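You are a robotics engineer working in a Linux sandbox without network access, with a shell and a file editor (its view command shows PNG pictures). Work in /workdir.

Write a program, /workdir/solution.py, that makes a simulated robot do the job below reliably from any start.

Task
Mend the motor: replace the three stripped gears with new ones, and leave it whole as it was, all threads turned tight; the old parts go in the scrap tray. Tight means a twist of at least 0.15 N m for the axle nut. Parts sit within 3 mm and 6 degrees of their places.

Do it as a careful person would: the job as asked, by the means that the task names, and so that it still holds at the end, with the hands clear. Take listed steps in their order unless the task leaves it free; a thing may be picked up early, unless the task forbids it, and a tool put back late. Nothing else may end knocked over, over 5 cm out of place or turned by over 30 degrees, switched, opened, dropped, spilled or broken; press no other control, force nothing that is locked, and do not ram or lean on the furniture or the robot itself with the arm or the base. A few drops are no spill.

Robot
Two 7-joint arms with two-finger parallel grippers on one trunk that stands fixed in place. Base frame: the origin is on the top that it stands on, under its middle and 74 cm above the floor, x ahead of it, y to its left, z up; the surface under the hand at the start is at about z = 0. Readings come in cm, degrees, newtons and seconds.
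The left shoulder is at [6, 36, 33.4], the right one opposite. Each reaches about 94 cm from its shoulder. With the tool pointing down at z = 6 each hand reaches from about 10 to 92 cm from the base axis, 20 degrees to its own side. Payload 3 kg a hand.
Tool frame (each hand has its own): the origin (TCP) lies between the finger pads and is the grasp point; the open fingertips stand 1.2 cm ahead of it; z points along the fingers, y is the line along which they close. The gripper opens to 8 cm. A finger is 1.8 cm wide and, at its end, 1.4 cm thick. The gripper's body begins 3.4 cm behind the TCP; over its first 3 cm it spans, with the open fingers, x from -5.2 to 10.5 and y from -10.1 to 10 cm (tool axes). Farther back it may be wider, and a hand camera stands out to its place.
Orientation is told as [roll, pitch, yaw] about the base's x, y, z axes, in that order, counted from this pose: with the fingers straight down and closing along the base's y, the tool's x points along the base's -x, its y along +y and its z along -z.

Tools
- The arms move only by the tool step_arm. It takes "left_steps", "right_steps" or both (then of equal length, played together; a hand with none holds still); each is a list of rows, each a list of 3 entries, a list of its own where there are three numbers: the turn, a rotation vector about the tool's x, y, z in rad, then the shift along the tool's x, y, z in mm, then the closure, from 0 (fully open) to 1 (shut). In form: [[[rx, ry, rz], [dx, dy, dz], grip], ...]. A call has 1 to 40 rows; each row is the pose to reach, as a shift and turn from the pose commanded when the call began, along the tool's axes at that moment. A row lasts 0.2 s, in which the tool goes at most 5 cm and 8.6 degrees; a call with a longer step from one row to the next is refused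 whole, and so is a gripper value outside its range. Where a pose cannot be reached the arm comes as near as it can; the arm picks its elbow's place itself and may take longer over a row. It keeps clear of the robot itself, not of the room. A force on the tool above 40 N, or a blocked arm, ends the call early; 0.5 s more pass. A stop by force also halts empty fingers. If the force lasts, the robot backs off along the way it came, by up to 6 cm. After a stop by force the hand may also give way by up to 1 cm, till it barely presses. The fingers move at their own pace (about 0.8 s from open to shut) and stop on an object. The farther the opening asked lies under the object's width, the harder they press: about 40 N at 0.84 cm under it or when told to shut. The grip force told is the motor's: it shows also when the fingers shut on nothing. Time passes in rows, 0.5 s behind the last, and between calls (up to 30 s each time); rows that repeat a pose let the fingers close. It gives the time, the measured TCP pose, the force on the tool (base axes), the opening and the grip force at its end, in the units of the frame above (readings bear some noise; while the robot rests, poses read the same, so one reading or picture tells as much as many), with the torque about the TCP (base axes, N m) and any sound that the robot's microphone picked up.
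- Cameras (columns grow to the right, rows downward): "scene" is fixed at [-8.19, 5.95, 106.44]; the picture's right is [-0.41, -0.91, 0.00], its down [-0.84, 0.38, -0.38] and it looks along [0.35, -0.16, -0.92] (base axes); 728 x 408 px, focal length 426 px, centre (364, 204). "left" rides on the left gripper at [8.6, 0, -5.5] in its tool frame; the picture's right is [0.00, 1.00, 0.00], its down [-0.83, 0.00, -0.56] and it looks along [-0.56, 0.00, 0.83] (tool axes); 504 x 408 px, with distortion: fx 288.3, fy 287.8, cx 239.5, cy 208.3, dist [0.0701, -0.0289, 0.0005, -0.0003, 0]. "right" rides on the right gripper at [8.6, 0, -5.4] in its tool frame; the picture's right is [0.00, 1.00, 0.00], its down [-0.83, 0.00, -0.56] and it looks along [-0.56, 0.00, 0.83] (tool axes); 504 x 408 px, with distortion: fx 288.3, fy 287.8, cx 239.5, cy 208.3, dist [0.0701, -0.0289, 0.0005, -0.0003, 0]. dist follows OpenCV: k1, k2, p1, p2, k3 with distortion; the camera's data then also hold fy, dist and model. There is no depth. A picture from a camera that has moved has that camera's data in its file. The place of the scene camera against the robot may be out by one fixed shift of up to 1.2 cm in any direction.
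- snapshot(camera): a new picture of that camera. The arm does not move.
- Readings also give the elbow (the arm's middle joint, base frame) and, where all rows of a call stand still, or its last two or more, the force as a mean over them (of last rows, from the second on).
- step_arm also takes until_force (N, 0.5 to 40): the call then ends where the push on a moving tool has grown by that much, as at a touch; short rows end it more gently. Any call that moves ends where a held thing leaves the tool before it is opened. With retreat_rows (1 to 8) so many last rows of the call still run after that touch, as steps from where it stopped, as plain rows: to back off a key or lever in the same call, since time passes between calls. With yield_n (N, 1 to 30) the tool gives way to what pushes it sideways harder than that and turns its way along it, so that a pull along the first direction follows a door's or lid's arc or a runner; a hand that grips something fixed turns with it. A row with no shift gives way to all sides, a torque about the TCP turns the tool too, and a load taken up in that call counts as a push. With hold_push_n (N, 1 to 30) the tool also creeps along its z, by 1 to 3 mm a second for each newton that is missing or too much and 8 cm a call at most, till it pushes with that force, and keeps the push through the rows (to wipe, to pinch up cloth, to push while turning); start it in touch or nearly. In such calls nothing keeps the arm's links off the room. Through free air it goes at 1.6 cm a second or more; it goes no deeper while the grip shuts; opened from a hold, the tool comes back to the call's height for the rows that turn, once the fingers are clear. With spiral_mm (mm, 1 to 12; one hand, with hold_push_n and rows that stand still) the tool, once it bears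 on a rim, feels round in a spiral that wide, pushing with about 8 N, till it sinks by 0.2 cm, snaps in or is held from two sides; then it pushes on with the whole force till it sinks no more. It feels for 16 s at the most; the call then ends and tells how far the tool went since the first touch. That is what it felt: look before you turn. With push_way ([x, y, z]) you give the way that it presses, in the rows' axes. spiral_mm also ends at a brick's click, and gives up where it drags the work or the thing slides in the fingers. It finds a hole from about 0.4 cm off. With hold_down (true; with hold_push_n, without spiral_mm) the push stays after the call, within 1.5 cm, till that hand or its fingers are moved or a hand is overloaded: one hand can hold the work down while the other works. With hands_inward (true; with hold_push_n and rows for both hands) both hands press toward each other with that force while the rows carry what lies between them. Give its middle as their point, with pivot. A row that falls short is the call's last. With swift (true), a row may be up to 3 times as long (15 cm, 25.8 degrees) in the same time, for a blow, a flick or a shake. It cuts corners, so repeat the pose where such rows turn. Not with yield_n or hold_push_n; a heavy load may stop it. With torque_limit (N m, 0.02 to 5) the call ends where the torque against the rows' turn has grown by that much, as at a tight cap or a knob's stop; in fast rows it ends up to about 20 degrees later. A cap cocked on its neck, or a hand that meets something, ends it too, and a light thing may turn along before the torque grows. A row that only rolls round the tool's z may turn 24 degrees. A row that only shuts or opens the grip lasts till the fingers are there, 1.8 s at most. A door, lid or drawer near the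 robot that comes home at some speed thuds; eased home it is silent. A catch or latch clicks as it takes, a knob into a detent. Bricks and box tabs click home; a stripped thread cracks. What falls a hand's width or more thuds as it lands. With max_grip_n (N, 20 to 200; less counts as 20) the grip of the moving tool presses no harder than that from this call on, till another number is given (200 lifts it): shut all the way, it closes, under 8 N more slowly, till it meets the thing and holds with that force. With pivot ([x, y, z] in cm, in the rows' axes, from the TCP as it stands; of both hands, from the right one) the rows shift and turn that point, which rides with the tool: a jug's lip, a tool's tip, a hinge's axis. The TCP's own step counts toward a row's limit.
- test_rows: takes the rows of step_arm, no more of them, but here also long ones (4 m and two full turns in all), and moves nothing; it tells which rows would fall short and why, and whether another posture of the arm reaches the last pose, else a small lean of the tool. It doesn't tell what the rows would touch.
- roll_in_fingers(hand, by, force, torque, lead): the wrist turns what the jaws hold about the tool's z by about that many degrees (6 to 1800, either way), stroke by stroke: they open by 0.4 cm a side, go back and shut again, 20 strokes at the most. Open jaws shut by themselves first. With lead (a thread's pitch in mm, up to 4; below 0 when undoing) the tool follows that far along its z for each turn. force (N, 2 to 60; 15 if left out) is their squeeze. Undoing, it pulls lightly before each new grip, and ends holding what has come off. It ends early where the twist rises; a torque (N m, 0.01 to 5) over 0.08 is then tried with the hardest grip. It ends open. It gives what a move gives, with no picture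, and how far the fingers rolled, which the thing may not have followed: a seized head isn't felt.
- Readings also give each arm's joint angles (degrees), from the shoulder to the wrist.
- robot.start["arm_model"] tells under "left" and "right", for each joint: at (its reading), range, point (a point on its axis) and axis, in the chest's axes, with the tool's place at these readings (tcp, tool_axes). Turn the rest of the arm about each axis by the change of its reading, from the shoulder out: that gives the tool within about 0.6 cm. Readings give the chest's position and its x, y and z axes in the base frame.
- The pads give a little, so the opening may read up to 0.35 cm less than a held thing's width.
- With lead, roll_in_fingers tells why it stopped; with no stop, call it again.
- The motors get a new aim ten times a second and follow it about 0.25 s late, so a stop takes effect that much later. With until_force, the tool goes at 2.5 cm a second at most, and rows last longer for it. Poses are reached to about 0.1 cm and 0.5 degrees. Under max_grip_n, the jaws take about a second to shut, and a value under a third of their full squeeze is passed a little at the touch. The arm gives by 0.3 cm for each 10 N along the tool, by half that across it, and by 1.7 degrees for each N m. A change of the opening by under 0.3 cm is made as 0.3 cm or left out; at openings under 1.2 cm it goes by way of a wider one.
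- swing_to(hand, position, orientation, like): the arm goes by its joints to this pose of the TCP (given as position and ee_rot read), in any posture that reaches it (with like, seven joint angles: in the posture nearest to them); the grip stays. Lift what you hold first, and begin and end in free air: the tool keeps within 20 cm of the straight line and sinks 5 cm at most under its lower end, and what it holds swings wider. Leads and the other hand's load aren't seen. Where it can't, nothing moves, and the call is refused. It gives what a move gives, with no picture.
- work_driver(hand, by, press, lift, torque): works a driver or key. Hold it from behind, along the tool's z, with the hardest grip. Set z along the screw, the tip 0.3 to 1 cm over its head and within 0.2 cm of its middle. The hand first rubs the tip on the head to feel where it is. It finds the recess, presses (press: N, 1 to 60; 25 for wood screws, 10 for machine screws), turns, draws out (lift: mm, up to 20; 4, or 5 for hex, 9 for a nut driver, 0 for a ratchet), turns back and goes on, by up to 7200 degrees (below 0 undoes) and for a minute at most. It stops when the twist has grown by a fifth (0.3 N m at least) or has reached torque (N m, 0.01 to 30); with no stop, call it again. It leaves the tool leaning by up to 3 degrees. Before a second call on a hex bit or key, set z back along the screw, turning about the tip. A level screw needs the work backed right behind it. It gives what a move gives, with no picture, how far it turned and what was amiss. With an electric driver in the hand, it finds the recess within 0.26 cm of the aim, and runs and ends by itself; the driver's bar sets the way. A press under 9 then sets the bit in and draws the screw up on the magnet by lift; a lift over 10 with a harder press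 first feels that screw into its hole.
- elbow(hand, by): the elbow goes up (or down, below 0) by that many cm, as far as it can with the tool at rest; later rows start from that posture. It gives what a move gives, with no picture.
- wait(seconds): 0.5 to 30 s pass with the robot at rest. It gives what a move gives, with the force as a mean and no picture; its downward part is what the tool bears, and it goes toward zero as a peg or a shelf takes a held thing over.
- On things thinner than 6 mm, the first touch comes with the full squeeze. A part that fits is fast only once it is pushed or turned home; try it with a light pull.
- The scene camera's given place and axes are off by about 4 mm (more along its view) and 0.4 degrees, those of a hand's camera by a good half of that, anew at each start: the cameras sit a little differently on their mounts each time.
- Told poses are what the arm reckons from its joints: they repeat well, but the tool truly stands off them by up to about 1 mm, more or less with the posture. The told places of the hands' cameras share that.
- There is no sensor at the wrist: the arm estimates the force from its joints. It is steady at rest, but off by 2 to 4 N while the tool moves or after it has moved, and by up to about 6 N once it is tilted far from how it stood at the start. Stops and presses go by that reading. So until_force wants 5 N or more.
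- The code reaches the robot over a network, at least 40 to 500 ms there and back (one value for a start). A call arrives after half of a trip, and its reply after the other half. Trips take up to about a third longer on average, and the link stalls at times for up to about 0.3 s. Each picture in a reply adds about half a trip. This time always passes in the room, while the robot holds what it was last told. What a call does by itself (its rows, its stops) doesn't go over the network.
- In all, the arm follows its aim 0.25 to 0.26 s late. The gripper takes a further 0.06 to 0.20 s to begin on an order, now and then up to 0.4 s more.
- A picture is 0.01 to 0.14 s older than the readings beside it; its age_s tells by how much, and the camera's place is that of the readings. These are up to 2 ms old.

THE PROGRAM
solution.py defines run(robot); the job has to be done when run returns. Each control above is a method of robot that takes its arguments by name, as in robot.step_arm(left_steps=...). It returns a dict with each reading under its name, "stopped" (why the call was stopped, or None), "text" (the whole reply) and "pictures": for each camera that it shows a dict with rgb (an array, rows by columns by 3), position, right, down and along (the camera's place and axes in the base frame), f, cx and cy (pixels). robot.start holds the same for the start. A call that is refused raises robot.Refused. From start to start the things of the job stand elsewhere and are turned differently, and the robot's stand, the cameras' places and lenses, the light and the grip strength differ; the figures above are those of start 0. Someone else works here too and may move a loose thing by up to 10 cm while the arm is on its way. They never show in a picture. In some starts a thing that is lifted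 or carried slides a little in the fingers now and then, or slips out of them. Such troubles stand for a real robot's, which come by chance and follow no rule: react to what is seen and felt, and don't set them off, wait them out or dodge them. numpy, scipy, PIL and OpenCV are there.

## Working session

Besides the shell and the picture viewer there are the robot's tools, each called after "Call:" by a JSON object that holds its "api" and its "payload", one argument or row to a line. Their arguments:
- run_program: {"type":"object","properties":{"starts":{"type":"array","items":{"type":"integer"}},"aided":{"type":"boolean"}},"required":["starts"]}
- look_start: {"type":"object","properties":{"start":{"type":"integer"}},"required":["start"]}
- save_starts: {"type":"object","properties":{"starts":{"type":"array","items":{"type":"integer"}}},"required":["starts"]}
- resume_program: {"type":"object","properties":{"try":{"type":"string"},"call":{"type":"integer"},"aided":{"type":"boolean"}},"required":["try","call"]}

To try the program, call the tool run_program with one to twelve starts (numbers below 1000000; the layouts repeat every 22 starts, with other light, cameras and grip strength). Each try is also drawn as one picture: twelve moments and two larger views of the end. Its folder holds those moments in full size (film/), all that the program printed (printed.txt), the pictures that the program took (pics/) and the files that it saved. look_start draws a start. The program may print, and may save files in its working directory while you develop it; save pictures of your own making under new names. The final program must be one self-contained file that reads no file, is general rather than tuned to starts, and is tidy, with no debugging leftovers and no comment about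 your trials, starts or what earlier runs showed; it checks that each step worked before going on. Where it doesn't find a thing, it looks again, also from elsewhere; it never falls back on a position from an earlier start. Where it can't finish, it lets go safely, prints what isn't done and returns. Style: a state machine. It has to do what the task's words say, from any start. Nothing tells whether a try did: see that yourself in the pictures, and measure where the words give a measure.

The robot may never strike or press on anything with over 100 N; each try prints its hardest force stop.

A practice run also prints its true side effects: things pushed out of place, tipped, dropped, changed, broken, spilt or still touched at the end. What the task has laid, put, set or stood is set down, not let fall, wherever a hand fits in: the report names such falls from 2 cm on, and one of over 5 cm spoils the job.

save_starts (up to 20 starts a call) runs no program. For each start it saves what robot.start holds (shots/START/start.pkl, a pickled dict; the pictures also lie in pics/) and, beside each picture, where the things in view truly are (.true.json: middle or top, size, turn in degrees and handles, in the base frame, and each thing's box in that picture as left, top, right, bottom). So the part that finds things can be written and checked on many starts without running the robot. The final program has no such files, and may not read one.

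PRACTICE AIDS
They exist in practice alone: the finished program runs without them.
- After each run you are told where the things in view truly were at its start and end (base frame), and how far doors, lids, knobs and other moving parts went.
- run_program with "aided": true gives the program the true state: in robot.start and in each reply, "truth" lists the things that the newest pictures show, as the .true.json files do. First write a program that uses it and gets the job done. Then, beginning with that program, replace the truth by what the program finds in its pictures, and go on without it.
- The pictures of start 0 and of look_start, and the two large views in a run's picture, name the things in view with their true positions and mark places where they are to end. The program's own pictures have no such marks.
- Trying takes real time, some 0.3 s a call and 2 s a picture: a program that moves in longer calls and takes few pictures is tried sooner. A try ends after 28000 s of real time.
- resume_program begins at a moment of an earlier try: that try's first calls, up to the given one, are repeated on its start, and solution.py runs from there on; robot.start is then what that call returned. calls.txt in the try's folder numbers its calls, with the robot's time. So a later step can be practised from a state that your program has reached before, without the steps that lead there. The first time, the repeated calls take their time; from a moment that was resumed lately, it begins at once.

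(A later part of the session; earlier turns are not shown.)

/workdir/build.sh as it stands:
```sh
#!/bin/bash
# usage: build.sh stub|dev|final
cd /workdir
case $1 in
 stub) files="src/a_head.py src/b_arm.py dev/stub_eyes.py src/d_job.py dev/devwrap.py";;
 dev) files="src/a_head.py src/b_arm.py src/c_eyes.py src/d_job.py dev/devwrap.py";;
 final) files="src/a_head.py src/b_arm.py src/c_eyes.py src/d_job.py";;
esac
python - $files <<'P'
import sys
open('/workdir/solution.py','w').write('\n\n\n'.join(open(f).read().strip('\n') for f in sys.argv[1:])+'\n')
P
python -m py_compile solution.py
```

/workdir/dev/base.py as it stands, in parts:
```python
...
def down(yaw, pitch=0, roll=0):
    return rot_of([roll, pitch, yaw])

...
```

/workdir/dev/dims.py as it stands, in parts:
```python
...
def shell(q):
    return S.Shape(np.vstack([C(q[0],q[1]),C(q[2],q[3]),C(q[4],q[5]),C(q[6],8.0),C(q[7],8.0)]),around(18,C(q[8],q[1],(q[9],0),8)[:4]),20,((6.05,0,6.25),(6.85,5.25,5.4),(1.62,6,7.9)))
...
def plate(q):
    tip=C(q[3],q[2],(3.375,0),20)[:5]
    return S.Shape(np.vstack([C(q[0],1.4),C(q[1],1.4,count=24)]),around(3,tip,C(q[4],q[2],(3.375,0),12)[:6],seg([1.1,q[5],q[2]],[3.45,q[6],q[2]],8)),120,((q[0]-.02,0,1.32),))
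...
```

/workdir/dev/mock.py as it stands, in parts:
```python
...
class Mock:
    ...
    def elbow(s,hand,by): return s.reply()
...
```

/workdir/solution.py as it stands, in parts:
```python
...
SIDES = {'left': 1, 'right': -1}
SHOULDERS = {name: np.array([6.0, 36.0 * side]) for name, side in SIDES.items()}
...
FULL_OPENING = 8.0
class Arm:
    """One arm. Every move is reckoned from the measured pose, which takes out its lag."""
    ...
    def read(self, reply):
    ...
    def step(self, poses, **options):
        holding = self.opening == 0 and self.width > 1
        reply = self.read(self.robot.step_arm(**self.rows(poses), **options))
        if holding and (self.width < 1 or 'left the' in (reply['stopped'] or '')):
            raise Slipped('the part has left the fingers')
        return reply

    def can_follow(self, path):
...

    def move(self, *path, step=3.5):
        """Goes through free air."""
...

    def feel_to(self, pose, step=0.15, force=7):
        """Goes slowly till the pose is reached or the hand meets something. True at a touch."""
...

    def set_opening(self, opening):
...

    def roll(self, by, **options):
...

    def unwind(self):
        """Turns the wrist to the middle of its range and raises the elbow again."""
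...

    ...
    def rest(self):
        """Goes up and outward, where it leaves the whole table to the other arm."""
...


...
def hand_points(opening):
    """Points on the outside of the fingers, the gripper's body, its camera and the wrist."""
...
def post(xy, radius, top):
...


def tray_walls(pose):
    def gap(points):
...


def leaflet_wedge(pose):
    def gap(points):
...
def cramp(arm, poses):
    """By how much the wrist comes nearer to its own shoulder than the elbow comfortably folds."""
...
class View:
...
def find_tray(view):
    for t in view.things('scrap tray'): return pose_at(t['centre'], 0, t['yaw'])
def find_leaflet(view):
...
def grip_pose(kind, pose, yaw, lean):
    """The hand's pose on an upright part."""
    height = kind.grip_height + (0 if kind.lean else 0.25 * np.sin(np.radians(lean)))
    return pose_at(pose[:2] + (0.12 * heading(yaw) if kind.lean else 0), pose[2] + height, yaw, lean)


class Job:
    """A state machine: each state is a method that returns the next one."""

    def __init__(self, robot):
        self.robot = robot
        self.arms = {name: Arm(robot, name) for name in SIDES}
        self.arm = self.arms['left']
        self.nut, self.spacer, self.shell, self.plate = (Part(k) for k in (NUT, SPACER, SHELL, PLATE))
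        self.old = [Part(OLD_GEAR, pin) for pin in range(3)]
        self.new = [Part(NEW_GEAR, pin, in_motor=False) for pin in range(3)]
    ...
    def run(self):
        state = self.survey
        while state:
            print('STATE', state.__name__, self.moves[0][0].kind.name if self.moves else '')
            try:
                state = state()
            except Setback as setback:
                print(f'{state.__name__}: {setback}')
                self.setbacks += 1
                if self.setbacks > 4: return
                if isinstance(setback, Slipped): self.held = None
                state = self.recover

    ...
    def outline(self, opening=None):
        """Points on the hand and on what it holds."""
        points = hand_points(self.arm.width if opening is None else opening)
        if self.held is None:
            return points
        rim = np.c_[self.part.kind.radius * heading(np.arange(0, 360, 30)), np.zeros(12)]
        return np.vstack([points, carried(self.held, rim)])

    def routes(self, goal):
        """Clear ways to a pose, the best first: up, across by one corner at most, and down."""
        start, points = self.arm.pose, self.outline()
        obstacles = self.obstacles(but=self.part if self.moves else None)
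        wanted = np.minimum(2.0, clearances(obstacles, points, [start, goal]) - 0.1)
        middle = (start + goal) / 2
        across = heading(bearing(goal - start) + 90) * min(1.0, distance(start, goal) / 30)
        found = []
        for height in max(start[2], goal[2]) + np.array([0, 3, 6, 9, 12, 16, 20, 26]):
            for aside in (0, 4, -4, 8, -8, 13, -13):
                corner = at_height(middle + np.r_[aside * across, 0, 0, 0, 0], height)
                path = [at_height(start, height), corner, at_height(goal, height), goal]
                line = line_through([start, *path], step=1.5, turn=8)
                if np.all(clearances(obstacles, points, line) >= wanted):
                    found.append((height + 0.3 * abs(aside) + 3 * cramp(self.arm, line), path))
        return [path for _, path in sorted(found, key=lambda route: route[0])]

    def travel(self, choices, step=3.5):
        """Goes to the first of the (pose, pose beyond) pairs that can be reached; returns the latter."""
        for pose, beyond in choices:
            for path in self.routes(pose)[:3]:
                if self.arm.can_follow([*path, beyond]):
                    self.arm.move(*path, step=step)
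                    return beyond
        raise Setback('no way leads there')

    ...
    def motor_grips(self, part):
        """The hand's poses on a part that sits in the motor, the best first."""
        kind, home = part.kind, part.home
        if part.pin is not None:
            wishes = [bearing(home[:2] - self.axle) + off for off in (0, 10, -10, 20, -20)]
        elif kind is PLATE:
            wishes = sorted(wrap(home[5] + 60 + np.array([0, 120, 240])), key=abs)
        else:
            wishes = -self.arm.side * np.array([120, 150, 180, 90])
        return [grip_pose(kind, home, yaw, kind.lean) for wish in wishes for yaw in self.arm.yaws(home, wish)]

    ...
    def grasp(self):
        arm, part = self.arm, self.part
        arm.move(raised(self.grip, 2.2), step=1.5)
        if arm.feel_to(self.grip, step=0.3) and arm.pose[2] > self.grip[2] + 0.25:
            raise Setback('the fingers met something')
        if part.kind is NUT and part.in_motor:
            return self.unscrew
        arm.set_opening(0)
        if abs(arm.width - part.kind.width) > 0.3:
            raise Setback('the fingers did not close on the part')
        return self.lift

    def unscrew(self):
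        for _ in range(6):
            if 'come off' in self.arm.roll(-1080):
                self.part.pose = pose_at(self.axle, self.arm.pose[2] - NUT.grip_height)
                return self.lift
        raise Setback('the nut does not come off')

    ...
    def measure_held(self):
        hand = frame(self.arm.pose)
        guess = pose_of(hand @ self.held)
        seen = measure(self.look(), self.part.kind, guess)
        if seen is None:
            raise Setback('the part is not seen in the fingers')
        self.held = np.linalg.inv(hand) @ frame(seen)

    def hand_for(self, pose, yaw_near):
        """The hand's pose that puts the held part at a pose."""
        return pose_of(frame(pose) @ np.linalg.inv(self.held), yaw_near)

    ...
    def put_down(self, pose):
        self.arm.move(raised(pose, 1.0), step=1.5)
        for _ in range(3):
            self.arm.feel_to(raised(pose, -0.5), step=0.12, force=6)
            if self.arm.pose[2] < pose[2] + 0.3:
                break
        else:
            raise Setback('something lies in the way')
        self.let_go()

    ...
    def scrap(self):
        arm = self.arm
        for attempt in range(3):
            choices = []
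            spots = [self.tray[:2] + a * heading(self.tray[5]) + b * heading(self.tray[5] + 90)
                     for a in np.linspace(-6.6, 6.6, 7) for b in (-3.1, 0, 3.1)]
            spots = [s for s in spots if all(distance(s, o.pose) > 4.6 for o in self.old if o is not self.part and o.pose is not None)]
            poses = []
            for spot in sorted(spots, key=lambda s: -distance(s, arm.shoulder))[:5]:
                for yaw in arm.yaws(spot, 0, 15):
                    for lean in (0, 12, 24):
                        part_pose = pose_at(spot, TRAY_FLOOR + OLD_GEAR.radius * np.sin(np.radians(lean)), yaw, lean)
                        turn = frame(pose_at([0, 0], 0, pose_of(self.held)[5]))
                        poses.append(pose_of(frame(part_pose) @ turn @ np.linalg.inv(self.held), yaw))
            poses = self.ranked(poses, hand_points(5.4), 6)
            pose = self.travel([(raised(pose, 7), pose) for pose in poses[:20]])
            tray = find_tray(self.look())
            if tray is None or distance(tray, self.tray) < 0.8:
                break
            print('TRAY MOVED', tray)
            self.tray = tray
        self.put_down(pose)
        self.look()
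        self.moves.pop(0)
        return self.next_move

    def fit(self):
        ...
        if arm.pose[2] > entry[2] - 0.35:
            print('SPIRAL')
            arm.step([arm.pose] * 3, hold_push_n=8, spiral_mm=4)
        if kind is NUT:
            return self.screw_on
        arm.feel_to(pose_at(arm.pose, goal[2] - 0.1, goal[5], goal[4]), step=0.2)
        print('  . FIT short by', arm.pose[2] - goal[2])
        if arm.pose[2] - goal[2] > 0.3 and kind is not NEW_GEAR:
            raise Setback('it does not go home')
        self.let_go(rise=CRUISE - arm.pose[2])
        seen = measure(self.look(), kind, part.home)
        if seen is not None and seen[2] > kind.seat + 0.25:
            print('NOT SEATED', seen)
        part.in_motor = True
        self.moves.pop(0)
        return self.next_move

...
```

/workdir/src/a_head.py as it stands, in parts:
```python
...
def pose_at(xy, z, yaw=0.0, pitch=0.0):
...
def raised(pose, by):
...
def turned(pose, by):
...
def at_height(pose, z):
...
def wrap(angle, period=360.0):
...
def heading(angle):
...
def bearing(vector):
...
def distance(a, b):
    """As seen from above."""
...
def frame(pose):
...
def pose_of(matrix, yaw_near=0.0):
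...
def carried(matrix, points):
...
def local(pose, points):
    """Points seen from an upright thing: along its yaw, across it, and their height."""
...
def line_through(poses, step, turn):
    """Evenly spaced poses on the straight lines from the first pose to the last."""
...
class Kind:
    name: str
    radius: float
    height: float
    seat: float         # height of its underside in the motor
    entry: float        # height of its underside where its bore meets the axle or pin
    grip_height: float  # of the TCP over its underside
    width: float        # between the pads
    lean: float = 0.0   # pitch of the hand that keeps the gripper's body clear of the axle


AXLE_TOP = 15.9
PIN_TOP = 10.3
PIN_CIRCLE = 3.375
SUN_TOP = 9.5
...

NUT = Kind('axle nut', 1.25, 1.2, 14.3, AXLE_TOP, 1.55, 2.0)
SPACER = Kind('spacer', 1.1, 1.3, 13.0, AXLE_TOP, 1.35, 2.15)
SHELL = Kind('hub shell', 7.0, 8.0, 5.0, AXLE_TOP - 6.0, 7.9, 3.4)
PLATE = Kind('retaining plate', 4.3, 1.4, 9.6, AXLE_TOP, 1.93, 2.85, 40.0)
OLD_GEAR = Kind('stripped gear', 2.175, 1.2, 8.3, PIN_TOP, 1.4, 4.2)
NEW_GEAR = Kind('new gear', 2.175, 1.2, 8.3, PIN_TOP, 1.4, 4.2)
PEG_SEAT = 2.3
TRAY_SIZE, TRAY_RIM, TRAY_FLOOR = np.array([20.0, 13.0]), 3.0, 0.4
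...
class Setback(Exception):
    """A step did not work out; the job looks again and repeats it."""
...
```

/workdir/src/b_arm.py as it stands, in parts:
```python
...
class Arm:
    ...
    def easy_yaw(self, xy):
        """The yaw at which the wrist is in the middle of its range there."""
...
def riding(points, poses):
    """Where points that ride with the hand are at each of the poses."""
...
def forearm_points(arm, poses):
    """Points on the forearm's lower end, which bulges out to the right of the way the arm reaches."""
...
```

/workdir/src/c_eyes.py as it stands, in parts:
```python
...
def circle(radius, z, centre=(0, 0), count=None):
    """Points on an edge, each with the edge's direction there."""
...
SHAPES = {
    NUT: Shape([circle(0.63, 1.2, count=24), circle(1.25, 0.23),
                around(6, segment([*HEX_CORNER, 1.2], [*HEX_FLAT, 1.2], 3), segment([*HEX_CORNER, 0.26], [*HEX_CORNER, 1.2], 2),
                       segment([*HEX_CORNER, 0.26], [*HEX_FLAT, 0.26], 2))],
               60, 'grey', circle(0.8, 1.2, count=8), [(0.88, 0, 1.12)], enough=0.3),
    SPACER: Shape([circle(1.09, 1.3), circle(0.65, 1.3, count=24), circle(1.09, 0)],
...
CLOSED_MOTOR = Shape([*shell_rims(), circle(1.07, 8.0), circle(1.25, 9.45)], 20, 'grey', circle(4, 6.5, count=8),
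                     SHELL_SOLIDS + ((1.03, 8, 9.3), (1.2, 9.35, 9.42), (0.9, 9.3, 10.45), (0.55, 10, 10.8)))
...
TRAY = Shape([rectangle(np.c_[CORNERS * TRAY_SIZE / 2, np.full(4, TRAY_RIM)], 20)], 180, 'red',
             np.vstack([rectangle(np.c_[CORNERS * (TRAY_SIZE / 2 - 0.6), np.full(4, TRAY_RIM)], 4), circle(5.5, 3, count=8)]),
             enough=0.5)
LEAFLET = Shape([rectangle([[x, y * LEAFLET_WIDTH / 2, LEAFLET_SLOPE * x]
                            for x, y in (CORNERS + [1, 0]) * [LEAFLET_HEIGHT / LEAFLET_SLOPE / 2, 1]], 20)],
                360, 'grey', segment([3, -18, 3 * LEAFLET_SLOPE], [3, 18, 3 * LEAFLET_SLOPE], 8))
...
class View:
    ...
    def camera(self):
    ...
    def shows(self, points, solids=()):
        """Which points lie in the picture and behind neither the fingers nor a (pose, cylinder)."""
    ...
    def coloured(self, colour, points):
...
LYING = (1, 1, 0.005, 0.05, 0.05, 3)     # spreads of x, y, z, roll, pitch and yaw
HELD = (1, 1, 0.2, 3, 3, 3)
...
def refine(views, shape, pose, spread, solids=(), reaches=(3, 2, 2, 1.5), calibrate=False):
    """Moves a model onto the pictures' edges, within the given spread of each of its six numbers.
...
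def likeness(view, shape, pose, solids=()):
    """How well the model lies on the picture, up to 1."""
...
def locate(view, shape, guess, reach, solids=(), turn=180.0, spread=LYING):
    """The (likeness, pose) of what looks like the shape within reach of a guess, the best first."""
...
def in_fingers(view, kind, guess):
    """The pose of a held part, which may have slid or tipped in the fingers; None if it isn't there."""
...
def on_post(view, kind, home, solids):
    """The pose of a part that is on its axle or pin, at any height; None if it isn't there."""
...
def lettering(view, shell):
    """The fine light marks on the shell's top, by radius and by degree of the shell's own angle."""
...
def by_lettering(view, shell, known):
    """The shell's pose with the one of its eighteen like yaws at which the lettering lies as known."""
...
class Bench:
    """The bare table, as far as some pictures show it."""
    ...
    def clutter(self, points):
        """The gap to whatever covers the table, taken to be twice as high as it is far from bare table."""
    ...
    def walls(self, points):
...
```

View /workdir/v/a.png

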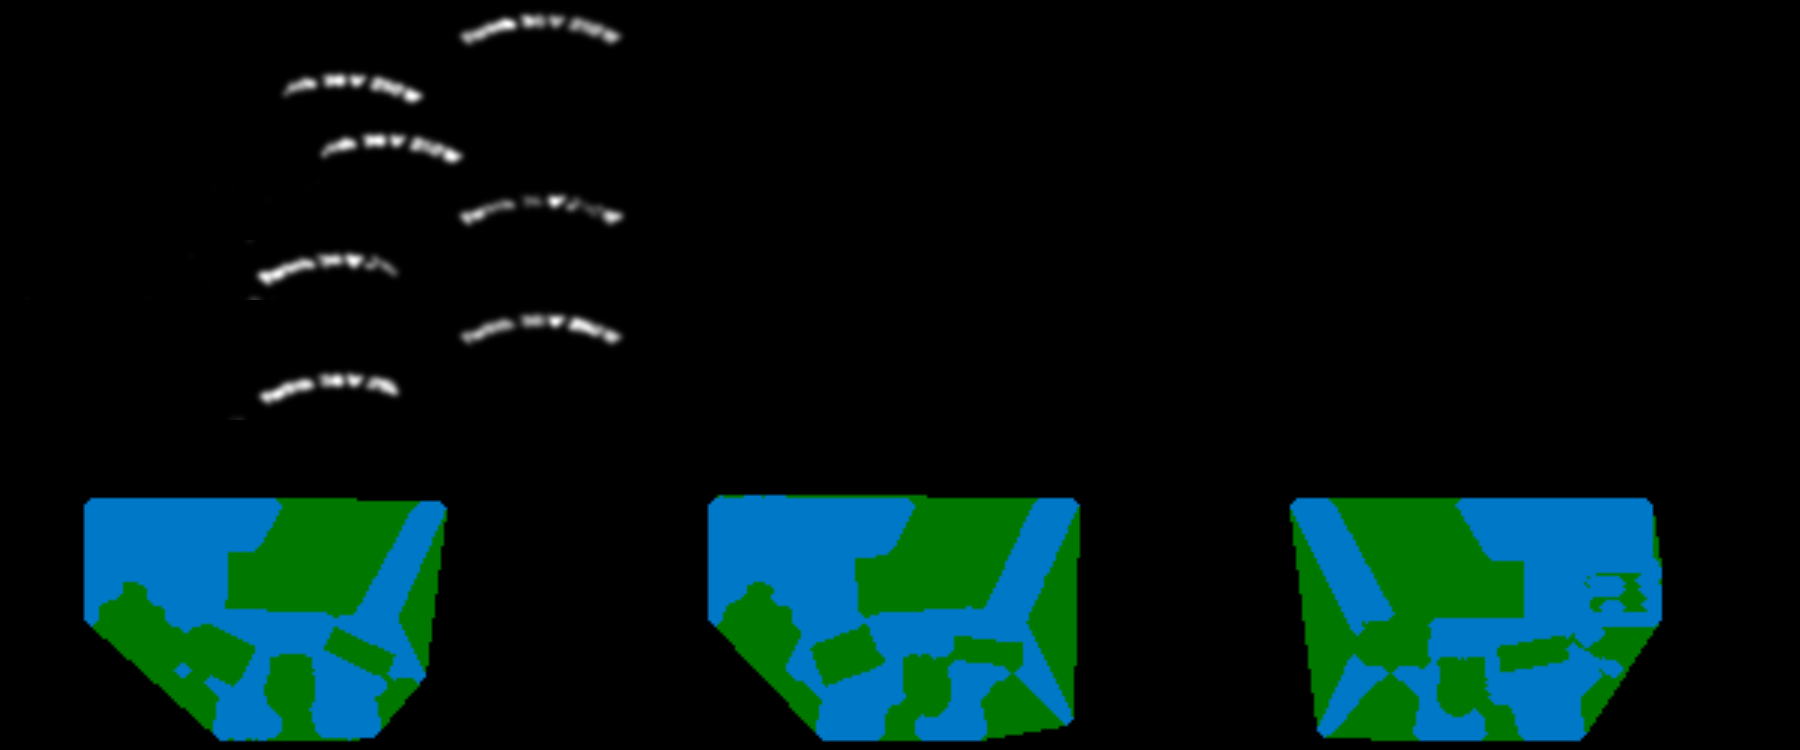

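```bash
cd /workdir && cat > src/d_job.py <<'E'
# ---------------------------------------------------------------- the job

CRUISE = AXLE_TOP + 3.3      # height of the TCP that clears the axle with a small part in hand
LOOKOUT = 40.0               # height of the TCP for a wide view
HOVER = 6.0                  # of the TCP over a grip, for the last look
PATIENCE = 7                 # setbacks in one move before the job is given up
NUT_TORQUE = 0.3             # N m


@dataclass(eq=False)
class Part:
    kind: Kind
    pin: int = None             # which of the three pins a gear belongs on
    home: np.ndarray = None     # its pose in the motor
    pose: np.ndarray = None     # where it was last known to be
    in_motor: bool = True


def grip_pose(kind, pose, yaw, lean):
    """The hand's pose on an upright part."""
    height = kind.grip_height + (0 if kind.lean else 0.25 * abs(np.sin(np.radians(lean))))
    return pose_at(pose[:2] + (0.12 * heading(yaw) if kind.lean else 0), pose[2] + height, yaw, lean)


class Job:
    """A state machine: each state is a method that returns the next one."""

    def __init__(self, robot):
        self.robot = robot
        self.arms = {name: Arm(robot, name) for name in SIDES}
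        self.arm = self.arms['left']
        self.nut, self.spacer, self.shell, self.plate = (Part(kind) for kind in (NUT, SPACER, SHELL, PLATE))
        self.old = [Part(OLD_GEAR, pin) for pin in range(3)]
        self.new = [Part(NEW_GEAR, pin, in_motor=False) for pin in range(3)]
        covers = [self.nut, self.spacer, self.shell, self.plate]
        self.parts = covers + self.old + self.new
        self.moves = ([(part, self.set_aside) for part in covers] + [(part, self.scrap) for part in self.old]
                      + [(part, self.fit) for part in self.new + covers[::-1]])
        self.axle = self.leaflet = self.tray = self.bench = self.lettering = self.shell_spot = None
        self.held = None        # the frame of the held part, seen from the hand
        self.grip = None        # the hand's pose for the coming grasp
        self.setbacks = 0

    def run(self):
        state = self.find_motor
        while state:
            print('STATE', state.__name__, self.moves[0][0].kind.name if self.moves else '')  # dev
            try:
                state = state()
            except (Setback, self.robot.Refused) as setback:
                print(f'{state.__name__}: {setback}')
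                if isinstance(setback, Slipped):
                    self.part.pose, self.part.in_motor, self.held = pose_of(frame(self.arm.pose) @ self.held), False, None
                self.setbacks += 1
                state = self.recover if self.setbacks <= PATIENCE else self.give_up

    @property
    def part(self):
        return self.moves[0][0] if self.moves else None

    @property
    def destination(self):
        return self.moves[0][1]

    def move_done(self):
        self.moves.pop(0)
        self.setbacks = 0
        return self.next_move

    # ------------------------------------------------ getting about

    def obstacles(self):
        """For each known thing but the part in work, a function that gives the gap to it."""
        things = [post([2, 0], 6, 12), post([-1, 0], 3, 90), *[post(xy, 9, 45) for xy in SHOULDERS.values()]]
        if self.leaflet is not None:
            things.append(leaflet_wedge(self.leaflet))
        if self.tray is not None:
            things.append(tray_walls(self.tray))
        if self.axle is not None:
            things += [post(self.axle, 7, SHELL_TOP if self.shell.in_motor else SUN_TOP), post(self.axle, 1.7, AXLE_TOP)]
        return things + [post(part.pose, part.kind.radius, part.pose[2] + part.kind.height) for part in self.parts
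                         if part is not self.part and part.pose is not None and not part.in_motor]

    def gaps(self, points, poses):
        """The least gap to each obstacle as the hand, with these points on it, goes through the poses."""
        poses = np.atleast_2d(poses)
        placed = riding(points, poses)
        gaps = [gap(placed).min() for gap in [table_top, *self.obstacles()]]
        if self.leaflet is not None:
            gaps.append(leaflet_wedge(self.leaflet)(forearm_points(self.arm, poses)).min())
        return np.array(gaps)

    def clutter_gap(self, points, pose):
        placed = np.hstack([riding(points, pose[None]), forearm_points(self.arm, pose[None])])
        return min(self.bench.clutter(placed).min(), self.bench.walls(placed).min())

    def outline(self):
        """Points on the hand and on what it holds."""
        points = hand_points(max(self.arm.width, self.arm.opening))
        if self.held is None:
            return points
        rim = np.c_[self.part.kind.radius * heading(np.arange(0, 360, 30)), np.zeros(12)]
        return np.vstack([points, carried(self.held, rim)])

    def routes(self, goal):
        """Clear ways to a pose, the best first: up, across by one corner at most, and down."""
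        start, points = self.arm.pose, self.outline()
        wanted = np.minimum(2.5, self.gaps(points, [start, goal]) - 0.15)
        middle = (start + goal) / 2
        across = heading(bearing(goal - start) + 90) * min(1.0, distance(start, goal) / 30)
        found = []
        for height in max(start[2], goal[2]) + np.array([0, 3, 6, 9, 12, 16, 20, 26]):
            for aside in (0, 4, -4, 8, -8, 13, -13):
                corner = at_height(middle + np.r_[aside * across, 0, 0, 0, 0], height)
                path = [at_height(start, height), corner, at_height(goal, height), goal]
                line = line_through([start, *path], step=1.5, turn=8)
                if np.all(self.gaps(points, line) >= wanted):
                    found.append((height + 0.3 * abs(aside) + 3 * cramp(self.arm, line), path))
        return [path for _, path in sorted(found, key=lambda route: route[0])]

    def travel(self, goals, above):
        """Goes to so far above the first of the goals that the arm can reach, and returns that goal."""
        for goal in goals:
            for path in self.routes(raised(goal, above(goal) if callable(above) else above))[:3]:
                if self.arm.can_follow([*path, goal]):
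                    self.arm.move(*path, step=3.5 if self.held is None else 2.5)
                    return goal
        raise Setback('no way leads there')

    def look_from(self, xy, yaw, z=LOOKOUT):
        self.travel([pose_at(xy, z, option) for option in self.arm.yaws(np.array(xy), yaw)], 0)
        return View(self.arm)

    def ranked(self, poses, points):
        """The poses with enough room for the hand on its way down, the most comfortable first."""
        costs = []
        for pose in poses:
            line = [raised(pose, by) for by in np.linspace(0, HOVER, 4)]
            room = self.gaps(points, line).min()
            if room > 0.3:
                crowded = max(0, 1 - self.clutter_gap(points, pose)) if self.bench.room(pose) > 0 else 0
                twist = abs(pose[5] - self.arm.easy_yaw(pose))
                costs.append((4 * max(0, 2.5 - room) + crowded + 2 * cramp(self.arm, line) + twist / 120 + abs(pose[4]) / 6, pose))
        return [pose for _, pose in sorted(costs, key=lambda entry: entry[0])]

    def motor_grips(self, part):
        """The hand's poses on a part that sits in the motor, the best first."""
        kind, home = part.kind, part.home
        if part.pin is not None:
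            wishes = [bearing(home[:2] - self.axle) + off for off in (0, 10, -10, 20, -20)]
        elif kind is PLATE:
            wishes = sorted(wrap(home[5] + 60 + np.array([0, 120, 240])), key=abs)
        else:
            wishes = -self.arm.side * np.array([120, 150, 180, 90])
        return [grip_pose(kind, home, yaw, kind.lean) for wish in wishes for yaw in self.arm.yaws(home, wish)]

    def bench_grips(self, part):
        """The hand's poses on a loose part, the best first."""
        kind, pose = part.kind, part.pose
        if kind is PLATE:
            yaws = self.arm.yaws(pose, pose[5] + 60, 120)
        elif kind is SHELL:
            yaws = [yaw for grip in self.motor_grips(part) for yaw in self.arm.yaws(pose, pose[5] + grip[5] - part.home[5])]
        else:
            yaws = self.arm.yaws(pose, pose[5], 60 if kind is NUT else 15)
        points = hand_points(kind.width + 1.4)
        usual, leaning = ([grip_pose(kind, pose, yaw, lean) for lean in leans for yaw in yaws]
                          for leans in ([kind.lean], [lean for lean in (0, 15, 30, 42, -18) if abs(lean - kind.lean) > 5]))
        return self.ranked(usual, points)[:10] + self.ranked(leaning, points)[:12]

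    def parking(self, part):
        """Spots on the bare table for a part, each with a yaw of the hand, the best first."""
        arm, kind = self.arm, part.kind
        spots = np.stack(np.meshgrid(np.arange(20, 70, 2.0), np.arange(-70, 71, 2.0), [0.5]), -1).reshape(-1, 3)
        around = np.min([gap(spots) for gap in [self.bench.room, *self.obstacles()]], 0) - kind.radius
        if self.shell.in_motor and part is not self.shell:
            around = np.minimum(around, distance(spots, self.shell_spot) - SHELL.radius - kind.radius - 1)
        usable = (around > 1.2) & (abs(distance(spots, arm.shoulder) - 45) < 17)
        points, found = hand_points(kind.width + 1.4), []
        for spot, free in zip(spots[usable], around[usable]):
            cost = distance(spot, self.axle) + 1.5 * max(0, 17 - leaflet_wedge(self.leaflet)(spot)) + max(0, 5 - free)
            for turn in (-60, -30, 0, 30, 60) if kind.lean else (0, 45, 90):
                hand = grip_pose(kind, pose_at(spot, 0), bearing(spot[:2] - arm.shoulder) - arm.side * turn, kind.lean)
                room = min(free, self.gaps(points, hand)[1:].min(), self.clutter_gap(points, hand) + 0.5)
                if room > 1:
                    found.append((cost + 6 * max(0, 3 - room) + 3 * cramp(arm, hand), spot[:2], hand[5]))
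        return [(spot, yaw) for _, spot, yaw in sorted(found, key=lambda entry: entry[0])]

    # ------------------------------------------------ seeing

    def seek(self, what, shape, guess, reach, lookouts, count=1, turn=180.0):
        """Looks from one place after another till that many of a thing are seen."""
        for xy, yaw in lookouts:
            view = self.look_from(xy, yaw)
            found = locate(view, shape, guess, reach, turn=turn)
            if len(found) >= count:
                return view, [pose for _, pose in found[:count]]
        raise Setback(f'{what} not found')

    def sightings(self, view, part, guess, reach):
        """The poses at which the view shows the part lying loose, the likeliest first."""
        fellows = [other.pose for other in self.parts
                   if other.kind is part.kind and other is not part and other.pose is not None and not other.in_motor]
        leaflet = leaflet_wedge(self.leaflet)
        found = [pose for _, pose in locate(view, SHAPES[part.kind], guess, reach)
                 if all(distance(pose, fellow) > 1.5 for fellow in fellows)
                 and leaflet(np.linspace(pose[:3] + [0, 0, part.kind.height], view.camera[:3, 3])).min() > -0.5]
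        return [by_lettering(view, pose, self.lettering) for pose in found] if part.kind is SHELL else found

    def seen_in_motor(self, part, view=None):
        """The pose of a part on its axle or pin, or None."""
        view = view or View(self.arm)
        pose = on_post(view, part.kind, part.home, [(pose_at(self.axle, 0), (0.65, SUN_TOP, AXLE_TOP))])
        return by_lettering(view, pose, self.lettering) if part.kind is SHELL and pose is not None else pose

    def sits(self, part, pose):
        period = 360 if part.kind is SHELL else SHAPES[part.kind].period
        return (abs(pose[2] - part.kind.seat) < 0.28
                and (part.kind not in (SHELL, PLATE) or abs(wrap(pose[5] - part.home[5], period)) < 4))

    def measure_held(self):
        hand = frame(self.arm.pose)
        seen = in_fingers(View(self.arm), self.part.kind, pose_of(hand @ self.held))
        if seen is None:
            raise Setback('the part is not seen in the fingers')
        print('  . HELD', pose_of(self.held), pose_of(np.linalg.inv(hand) @ frame(seen)))  # dev
        self.held = np.linalg.inv(hand) @ frame(seen)

    # ------------------------------------------------ states: getting to know the bench

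    def find_motor(self):
        if self.axle is None:
            self.arms['right'].rest()
            self.arm.move(at_height(self.arm.pose, LOOKOUT), pose_at([38, 0], LOOKOUT, -60))
        lookouts = [([26, 0], 180), ([30, 15], 180), ([30, -15], 180), ([30, 0], 0)]
        _, (motor,) = self.seek('motor', CLOSED_MOTOR, pose_at([24, 0], SHELL.seat), 30, lookouts)
        self.axle = motor[:2]
        if distance(self.axle, self.arm.shoulder) < 31:
            self.arm.move(pose_at([40, 10], LOOKOUT, 0))
            self.arm.rest()
            self.arm = self.arms['right']
            self.arm.move(pose_at([40, -20], LOOKOUT + 4, 0), pose_at([36, 0], LOOKOUT, 0))
        return self.survey

    def survey(self):
        """Finds the things round the motor, then the motor's exact place together with the camera's."""
        side, axle = self.arm.side, self.axle
        behind = [(axle + [13, aside], 180) for aside in (0, 12, -12)]
        wide, _ = self.seek('new gears', SHAPES[NEW_GEAR], pose_at(axle + [8, 0], PEG_SEAT), 40, behind, count=3)
        ahead = [(axle + [14, aside], 0) for aside in (0, 8, -8)]
        front, _ = self.seek('leaflet', LEAFLET, pose_at(axle + [20, 0], 0), 14, ahead, turn=27)
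        self.leaflet = _[0]
        beside = self.look_from(axle + [24, 38 * side], 0)
        close = [self.look_from(axle, yaw * side, z) for yaw, z in ((-30, 23), (-210, 23), (-120, CRUISE))]
        motor = locate(close[0], CLOSED_MOTOR, pose_at(axle, SHELL.seat), 2)
        if not motor:
            raise Setback('the motor is not seen from near by')
        self.arm.mount = np.zeros(6)
        home = refine(close, CLOSED_MOTOR, motor[0][1], LYING, reaches=(6, 4, 3, 2), calibrate=True)
        home = refine([*close, wide], CLOSED_MOTOR, home, LYING, calibrate=True)
        if min(likeness(view, CLOSED_MOTOR, home) for view in close) < CLOSED_MOTOR.enough:
            raise Setback('the pictures of the motor do not agree')
        self.axle, self.lettering = home[:2], sum(lettering(view, home) for view in close)
        for part in (self.nut, self.spacer, self.shell):
            part.home = part.pose = at_height(home, part.kind.seat)

        gears = [pose for _, pose in locate(wide, SHAPES[NEW_GEAR], pose_at(axle + [8, 0], PEG_SEAT), 40)]
        for part, pose in zip(self.new, sorted(gears[:3], key=lambda gear: distance(gear, axle))):
            part.pose = pose
        trays = locate(wide, TRAY, pose_at(axle + [8, 0], 0), 36)
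        self.tray = trays[0][1] if trays else self.seek('scrap tray', TRAY, pose_at(axle + [8, 0], 0), 45, behind[1:])[1][0]
        self.bench = Bench([wide, front, beside])
        self.moves.insert(0, (self.shell, None))
        spots = self.parking(self.shell)
        self.moves.pop(0)
        if not spots:
            raise Setback('no room on the table')
        self.shell_spot = spots[0][0]
        print('  . SURVEY', home, self.arm.mount, self.tray, self.leaflet, self.shell_spot)  # dev
        return self.next_move

    def inspect_gearing(self):
        """The plate's arms lie on the pins, and each gear meshes with one tooth pointing straight outward."""
        self.plate.home = pose_at(self.axle, PLATE.seat)
        for yaw in (180, -120 * self.arm.side, -60 * self.arm.side):
            seen = self.seen_in_motor(self.plate, self.look_from(self.axle + 2 * heading(yaw + 180), yaw, CRUISE + 1))
            if seen is not None:
                break
        else:
            self.plate.home = None
            raise Setback('retaining plate not found')
        self.plate.home = self.plate.pose = pose_at(self.axle, PLATE.seat, seen[5])
        for old, new in zip(self.old, self.new):
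            outward = 180 + wrap(seen[5] - 180, 120) + 120 * old.pin
            old.home = old.pose = new.home = pose_at(self.axle + PIN_CIRCLE * heading(outward), OLD_GEAR.seat, outward)
        print('  . GEARING', seen)  # dev
        return self.next_move

    # ------------------------------------------------ states: taking a part

    def next_move(self):
        if self.shell_spot is None:
            return self.find_motor if self.axle is None else self.survey
        if not self.moves:
            return self.finish
        if self.part.home is None:
            return self.inspect_gearing
        return self.reach_into_motor if self.part.in_motor else self.reach_for_loose_part

    def reach_into_motor(self):
        part = self.part
        self.arm.opening = part.kind.opening
        grips = [raised(grip, part.pose[2] - part.kind.seat) for grip in self.motor_grips(part)]
        self.grip = self.travel(grips, lambda grip: max(CRUISE - grip[2], 2.5))
        return self.grasp

    def reach_for_loose_part(self):
        part, kind = self.part, self.part.kind
        self.arm.opening = kind.width + 1.4
        grip = self.travel(self.bench_grips(part), HOVER)
        seen = self.sightings(View(self.arm), part, part.pose, 12)
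        if not seen:
            return self.search
        before, part.pose = part.pose, min(seen, key=lambda pose: distance(pose, part.pose))
        turn = {NUT: wrap(part.pose[5] - before[5], 60), PLATE: wrap(part.pose[5] - before[5], 120),
                SHELL: wrap(part.pose[5] - before[5])}.get(kind, 0)
        if distance(part.pose, before) > 1.5 or abs(turn) > 8:
            print('MOVED', kind.name, before, part.pose)  # dev
            return self.reach_for_loose_part
        self.grip = grip_pose(kind, part.pose, grip[5] + turn, grip[4])
        return self.grasp

    def lookouts(self, near):
        """Poses that between them show the table within reach, beginning near a place."""
        spots = [np.array([x, self.axle[1] + aside]) for x in (8, 28, 56) for aside in range(-54, 55, 18)]
        spots = sorted((spot for spot in spots if distance(spot, self.arm.shoulder) < 80), key=lambda spot: distance(spot, near))
        for turn in (0, 180):
            for spot in [near[:2], *spots]:
                easy = self.arm.easy_yaw(spot) + turn
                poses = [pose_at(spot - 3 * heading(yaw), z, yaw) for z in (22, 30, 38)
                         for off in (40 * self.arm.side, 0, -40 * self.arm.side) for yaw in self.arm.yaws(spot, easy + off)]
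                yield [pose for pose in poses if self.gaps(self.outline(), pose).min() > 2 and cramp(self.arm, pose) < 1
                       and self.bench.walls(riding(self.outline(), pose[None])).min() > (0 if spot[0] > 40 else -20)][:3]

    def search(self):
        part = self.part
        self.arm.opening = FULL_OPENING
        if distance(part.pose, self.axle) < 9:
            for yaw in -self.arm.side * np.array([120, 210, 30]):
                seen = self.seen_in_motor(part, self.look_from(self.axle, yaw, CRUISE + 2))
                if seen is not None:
                    print('FOUND in motor', seen)  # dev
                    part.pose, part.in_motor = seen, True
                    return self.move_done if self.destination == self.fit and self.sits(part, seen) else self.next_move
        for poses in self.lookouts(part.pose):
            try:
                self.travel(poses, 0)
            except Setback:
                continue
            view = View(self.arm)
            for level in (0.0, PEG_SEAT) if part.kind is NEW_GEAR else (0.0,):
                seen = self.sightings(view, part, pose_at(self.arm.pose, level), 24)
                if seen:
                    print('FOUND', seen[0])  # dev
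                    part.pose = seen[0]
                    return self.reach_for_loose_part
        self.setbacks = PATIENCE
        raise Setback(f'{part.kind.name} not found')

    def grasp(self):
        arm, part = self.arm, self.part
        arm.move(raised(self.grip, 2.2), step=1.5)
        if arm.feel_to(self.grip, step=0.3) and arm.pose[2] > self.grip[2] + 0.25:
            raise Setback('the fingers met something')
        if part.kind is NUT and part.in_motor:
            return self.unscrew
        arm.set_opening(0)
        if abs(arm.width - part.kind.width) > 0.3:
            raise Setback('the fingers did not close on the part')
        return self.lift

    def unscrew(self):
        for _ in range(6):
            stop = self.arm.roll(-1080)
            self.part.pose = pose_at(self.axle, self.arm.pose[2] - NUT.grip_height, self.arm.pose[5])
            if 'come off' in stop:
                return self.lift
        raise Setback('the nut does not come off')

    def lift(self):
        arm, part, kind = self.arm, self.part, self.part.kind
        self.held = np.linalg.inv(frame(arm.pose)) @ frame(part.pose)
        unscrewed = kind is NUT and part.in_motor
        rise = AXLE_TOP + 1.5 - part.pose[2] if part.in_motor else 5
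        part.in_motor = False
        arm.move(raised(arm.pose, 2.5), step=0.5)
        arm.move(raised(arm.pose, max(rise - 2.5, 0.5)), step=1.5)
        if unscrewed:
            arm.unwind()
        return self.carry

    def carry(self):
        self.measure_held()
        lean = pose_of(np.linalg.inv(self.held) , 0)
        slant = np.degrees(np.arccos(min(1.0, self.held[2, 2])))
        if self.destination == self.fit and abs(slant - self.part.kind.lean) > self.part.kind.leeway:
            return self.set_aside
        return self.destination

    # ------------------------------------------------ states: placing a part

    def hand_for(self, pose, yaw_near):
        """The hand's pose that puts the held part at a pose."""
        return pose_of(frame(pose) @ np.linalg.inv(self.held), yaw_near)

    def hand_with_yaw(self, xy, z, yaw):
        """The hand's pose, near a yaw, that holds the part level at a place."""
        return self.hand_for(pose_at(xy, z, yaw - pose_of(np.linalg.inv(self.held))[5] * -1 * -1), yaw)

    def put_down(self, pose):
        self.arm.move(raised(pose, 1.4), step=1.5)
        for _ in range(3):
            self.arm.feel_to(raised(pose, -0.5), step=0.12, force=6)
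            if self.arm.pose[2] < pose[2] + 0.3:
                return self.let_go(HOVER)
        raise Setback('something lies in the way')

    def let_go(self, rise):
        arm, part = self.arm, self.part
        part.pose, self.held = pose_of(frame(arm.pose) @ self.held), None
        arm.set_opening(part.kind.opening)
        arm.move(raised(arm.pose, rise), step=1.5)

    def set_aside(self):
        part = self.part
        yaw = self.travel([self.hand_with_yaw(spot, 0, yaw) for spot, yaw in self.parking(part)[:30:3]], HOVER)[5]
        spot = pose_of(frame(self.arm.pose) @ self.held)
        self.measure_held()
        self.put_down(self.hand_with_yaw(spot, 0, yaw))
        part.pose = pose_at(part.pose, 0, part.pose[5])
        seen = self.sightings(View(self.arm), part, part.pose, 3)
        if not seen:
            return self.search
        part.pose = seen[0]
        return self.move_done if self.destination == self.set_aside else self.next_move

    def follow_tray(self, view):
        """Looks at the tray again. True if it has been moved, and with it what it holds."""
        found = locate(view, TRAY, self.tray, 12, turn=45)
        if not found or (distance(found[0][1], self.tray) < 1.2 and abs(found[0][1][5] - self.tray[5]) < 6):
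            return False
        shift, self.tray = frame(found[0][1]) @ np.linalg.inv(frame(self.tray)), found[0][1]
        print('TRAY MOVED', self.tray)  # dev
        for gear in self.old[:self.part.pin]:
            gear.pose = pose_of(shift @ frame(gear.pose))
        return True

    def in_tray(self, pose):
        along, across, _ = local(self.tray, pose[:3])
        return abs(along) < TRAY_SIZE[0] / 2 - 1.5 and abs(across) < TRAY_SIZE[1] / 2 - 1.5

    def scrap(self):
        arm, part = self.arm, self.part
        spots = [carried(frame(self.tray), np.array([along, across, 0]))[:2]
                 for along in np.linspace(-6.6, 6.6, 7) for across in (-3.1, 0, 3.1)]
        spots = [spot for spot in spots if all(distance(spot, gear.pose) > 4.8 for gear in self.old[:part.pin])]
        turn = frame(pose_at([0, 0], 0, pose_of(self.held)[5]))
        poses = [pose_of(frame(pose_at(spot, TRAY_FLOOR + OLD_GEAR.radius * np.sin(np.radians(tip)), yaw, tip))
                         @ turn @ np.linalg.inv(self.held), yaw)
                 for spot in sorted(spots, key=lambda spot: -distance(spot, arm.shoulder))[:6]
                 for yaw in arm.yaws(spot, 0, 15) for tip in (0, 12, 24)]
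        pose = self.travel(self.ranked(poses, hand_points(OLD_GEAR.opening))[:20], 14)
        if self.follow_tray(View(arm)):
            return self.scrap
        self.put_down(pose)
        view = View(arm)
        seen = self.sightings(view, part, pose_at(part.pose, TRAY_FLOOR), 3)
        if not seen:
            return self.search
        part.pose = seen[0]
        around = pose_at(part.pose, TRAY_FLOOR)[:3] + circle(2.6, 0)[:, :3]
        if view.coloured('red', around[view.shows(around)]).mean() < 0.4:
            raise Setback('the gear does not lie in the tray')
        return self.move_done

    def seat_pose(self, yaw):
        """The hand's pose, near a yaw, that holds the part in its place in the motor."""
        kind, home = self.part.kind, self.part.home
        hand = self.hand_with_yaw(home, kind.seat, yaw)
        if kind in (NUT, SPACER):
            return hand
        natural = pose_of(frame(hand) @ self.held)[5]
        turn = wrap(home[5] - natural, 360 if kind is SHELL else SHAPES[kind].period)
        return self.hand_for(pose_at(home, kind.seat, natural + turn), yaw + turn)

    def fit(self):
        arm, part, kind = self.arm, self.part, self.part.kind
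        goal = self.travel([self.seat_pose(grip[5]) for grip in self.motor_grips(part)], AXLE_TOP + 1.8 - kind.seat)
        self.measure_held()
        goal = self.seat_pose(goal[5])
        entry = raised(goal, kind.entry - kind.seat)
        arm.move(raised(entry, 1.2), step=1.5)
        arm.move(raised(entry, 0.4), step=0.4)
        arm.feel_to(raised(entry, -0.6), step=0.1)
        if arm.pose[2] > entry[2] - (0.15 if kind is NUT else 0.35):
            print('SPIRAL', kind.name, arm.pose - entry)  # dev
            arm.step([arm.pose] * 3, hold_push_n=8, spiral_mm=4)
            if arm.pose[2] > entry[2] - 0.15:
                raise Setback('the bore does not find its post')
        if kind is NUT:
            return self.screw_on
        twists = {NEW_GEAR: (2.5, -2.5, 5, -5, 6.7), SHELL: (1, -1, 2, -2), PLATE: (2, -2, 4, -4)}.get(kind, (0, 0))
        for twist in (0, *twists):
            if twist:
                print('TWIST', kind.name, twist, arm.pose - goal)  # dev
                arm.move(at_height(turned(goal, twist), arm.pose[2] + 0.25), step=0.2)
            arm.feel_to(raised(turned(goal, twist), -0.1), step=0.2, force=8)
            if arm.pose[2] < goal[2] + 0.25:
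                break
        else:
            raise Setback('it does not go home')
        print('  . FIT', kind.name, arm.pose - goal)  # dev
        part.in_motor = True
        self.let_go(CRUISE - arm.pose[2])
        return self.check_seat

    def screw_on(self):
        arm, nut = self.arm, self.nut
        self.held, nut.in_motor = None, True
        for _ in range(6):
            stop = arm.roll(1080, torque=NUT_TORQUE)
            print('  . ROLL', stop, arm.pose[2])  # dev
            if 'twist' in stop:
                break
        nut.pose = pose_at(self.axle, arm.pose[2] - NUT.grip_height)
        arm.opening = NUT.opening
        arm.move(at_height(arm.pose, CRUISE + 1), step=1.5)
        arm.unwind()
        if 'twist' not in stop:
            raise Setback('the nut does not come tight')
        return self.check_seat

    def check_seat(self):
        part = self.part
        for turn in (0, 40, -40, 80):
            yaw = self.arm.pose[5] if not turn else -120 * self.arm.side + turn
            upright = not turn and abs(self.arm.pose[4]) < 20
            seen = self.seen_in_motor(part, None if upright else self.look_from(self.axle, yaw, CRUISE + 1))
            if seen is not None:
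                print('  . SEAT', part.kind.name, seen - part.home)  # dev
                part.pose = seen
                if self.sits(part, seen):
                    return self.move_done
        if seen is None:
            part.in_motor = False
            return self.search
        raise Setback('it does not sit in its place')

    # ------------------------------------------------ states: setbacks and the end

    def rise_clear(self):
        arm = self.arm
        below = arm.pose[2] - pose_of(frame(arm.pose) @ self.held)[2] if self.held is not None else 1.5
        height = AXLE_TOP + 1.8 + below if self.axle is None or distance(arm.pose, self.axle) < 12 else HOVER + 2 + below
        if arm.pose[2] < height:
            arm.move(at_height(arm.pose, height), step=1.0)

    def recover(self):
        arm = self.arm
        View(arm)  # dev
        if self.held is None and arm.opening == 0:
            arm.set_opening(self.part.kind.opening)
        self.rise_clear()
        if self.setbacks > 1:
            arm.read(self.robot.elbow(hand=arm.name, by=15))
        if self.held is not None:
            return self.carry
        return self.search if self.shell_spot is not None and self.moves and not self.part.in_motor else self.next_move

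    def give_up(self):
        print('NOT DONE:', ', '.join(f'{part.kind.name} ({move.__name__})' for part, move in self.moves))
        return None

    def finish(self):
        self.look_from(self.axle + [9, 0], 180)
        print('DONE')
        return None


def run(robot):
    Job(robot).run()
E
python - <<'E'
s=open('/workdir/src/d_job.py').read()
s=s.replace("        lean = pose_of(np.linalg.inv(self.held) , 0)\n","")
s=s.replace("yaw - pose_of(np.linalg.inv(self.held))[5] * -1 * -1","yaw - pose_of(np.linalg.inv(self.held))[5]")
open('/workdir/src/d_job.py','w').write(s)
h=open('/workdir/src/a_head.py').read()
h=h.replace("""    lean: float = 0.0   # pitch of the hand that keeps the gripper's body clear of the axle
""","""    opening: float      # of the fingers that clears it in the motor
    leeway: float       # by how much the hand may lean otherwise and still fit it
    lean: float = 0.0   # pitch of the hand that keeps the gripper's body clear of the axle
""")
h=h.replace("AXLE_TOP, 1.55, 2.0)","AXLE_TOP, 1.55, 1.9, 3.2, 4)").replace("1.35, 2.15)","1.35, 2.15, 3.35, 20)").replace("7.9, 3.4)","7.9, 3.4, 4.6, 8)").replace("1.93, 2.85, 40.0)","1.93, 2.85, 3.75, 6, lean=40)").replace("1.4, 4.2)","1.4, 4.2, 5.4, 17)")
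h=h.replace("PIN_TOP = 10.3","SHELL_TOP = 11.6\nPIN_TOP = 10.3")
open('/workdir/src/a_head.py','w').write(h)
E
./build.sh dev && python -m pyflakes solution.py 2>&1 | head
```

```text
python3.13: No module named pyflakes
```

```bash
cd /workdir && python - <<'E'
s=open('/workdir/src/d_job.py').read()
s=s.replace("""        self.moves.insert(0, (self.shell, None))
        spots = self.parking(self.shell)
        self.moves.pop(0)
""","""        spots = self.parking(self.shell)
""").replace("pose_at([0, 0], 0, pose_of(self.held)[5])","pose_at([0, 0], 0, -pose_of(np.linalg.inv(self.held))[5])")
s=s.replace("""        front, _ = self.seek('leaflet', LEAFLET, pose_at(axle + [20, 0], 0), 14, ahead, turn=27)
        self.leaflet = _[0]
""","""        front, (self.leaflet,) = self.seek('leaflet', LEAFLET, pose_at(axle + [20, 0], 0), 14, ahead, turn=27)
""")
open('/workdir/src/d_job.py','w').write(s)
E
./build.sh dev
```

```text
(no output)
```

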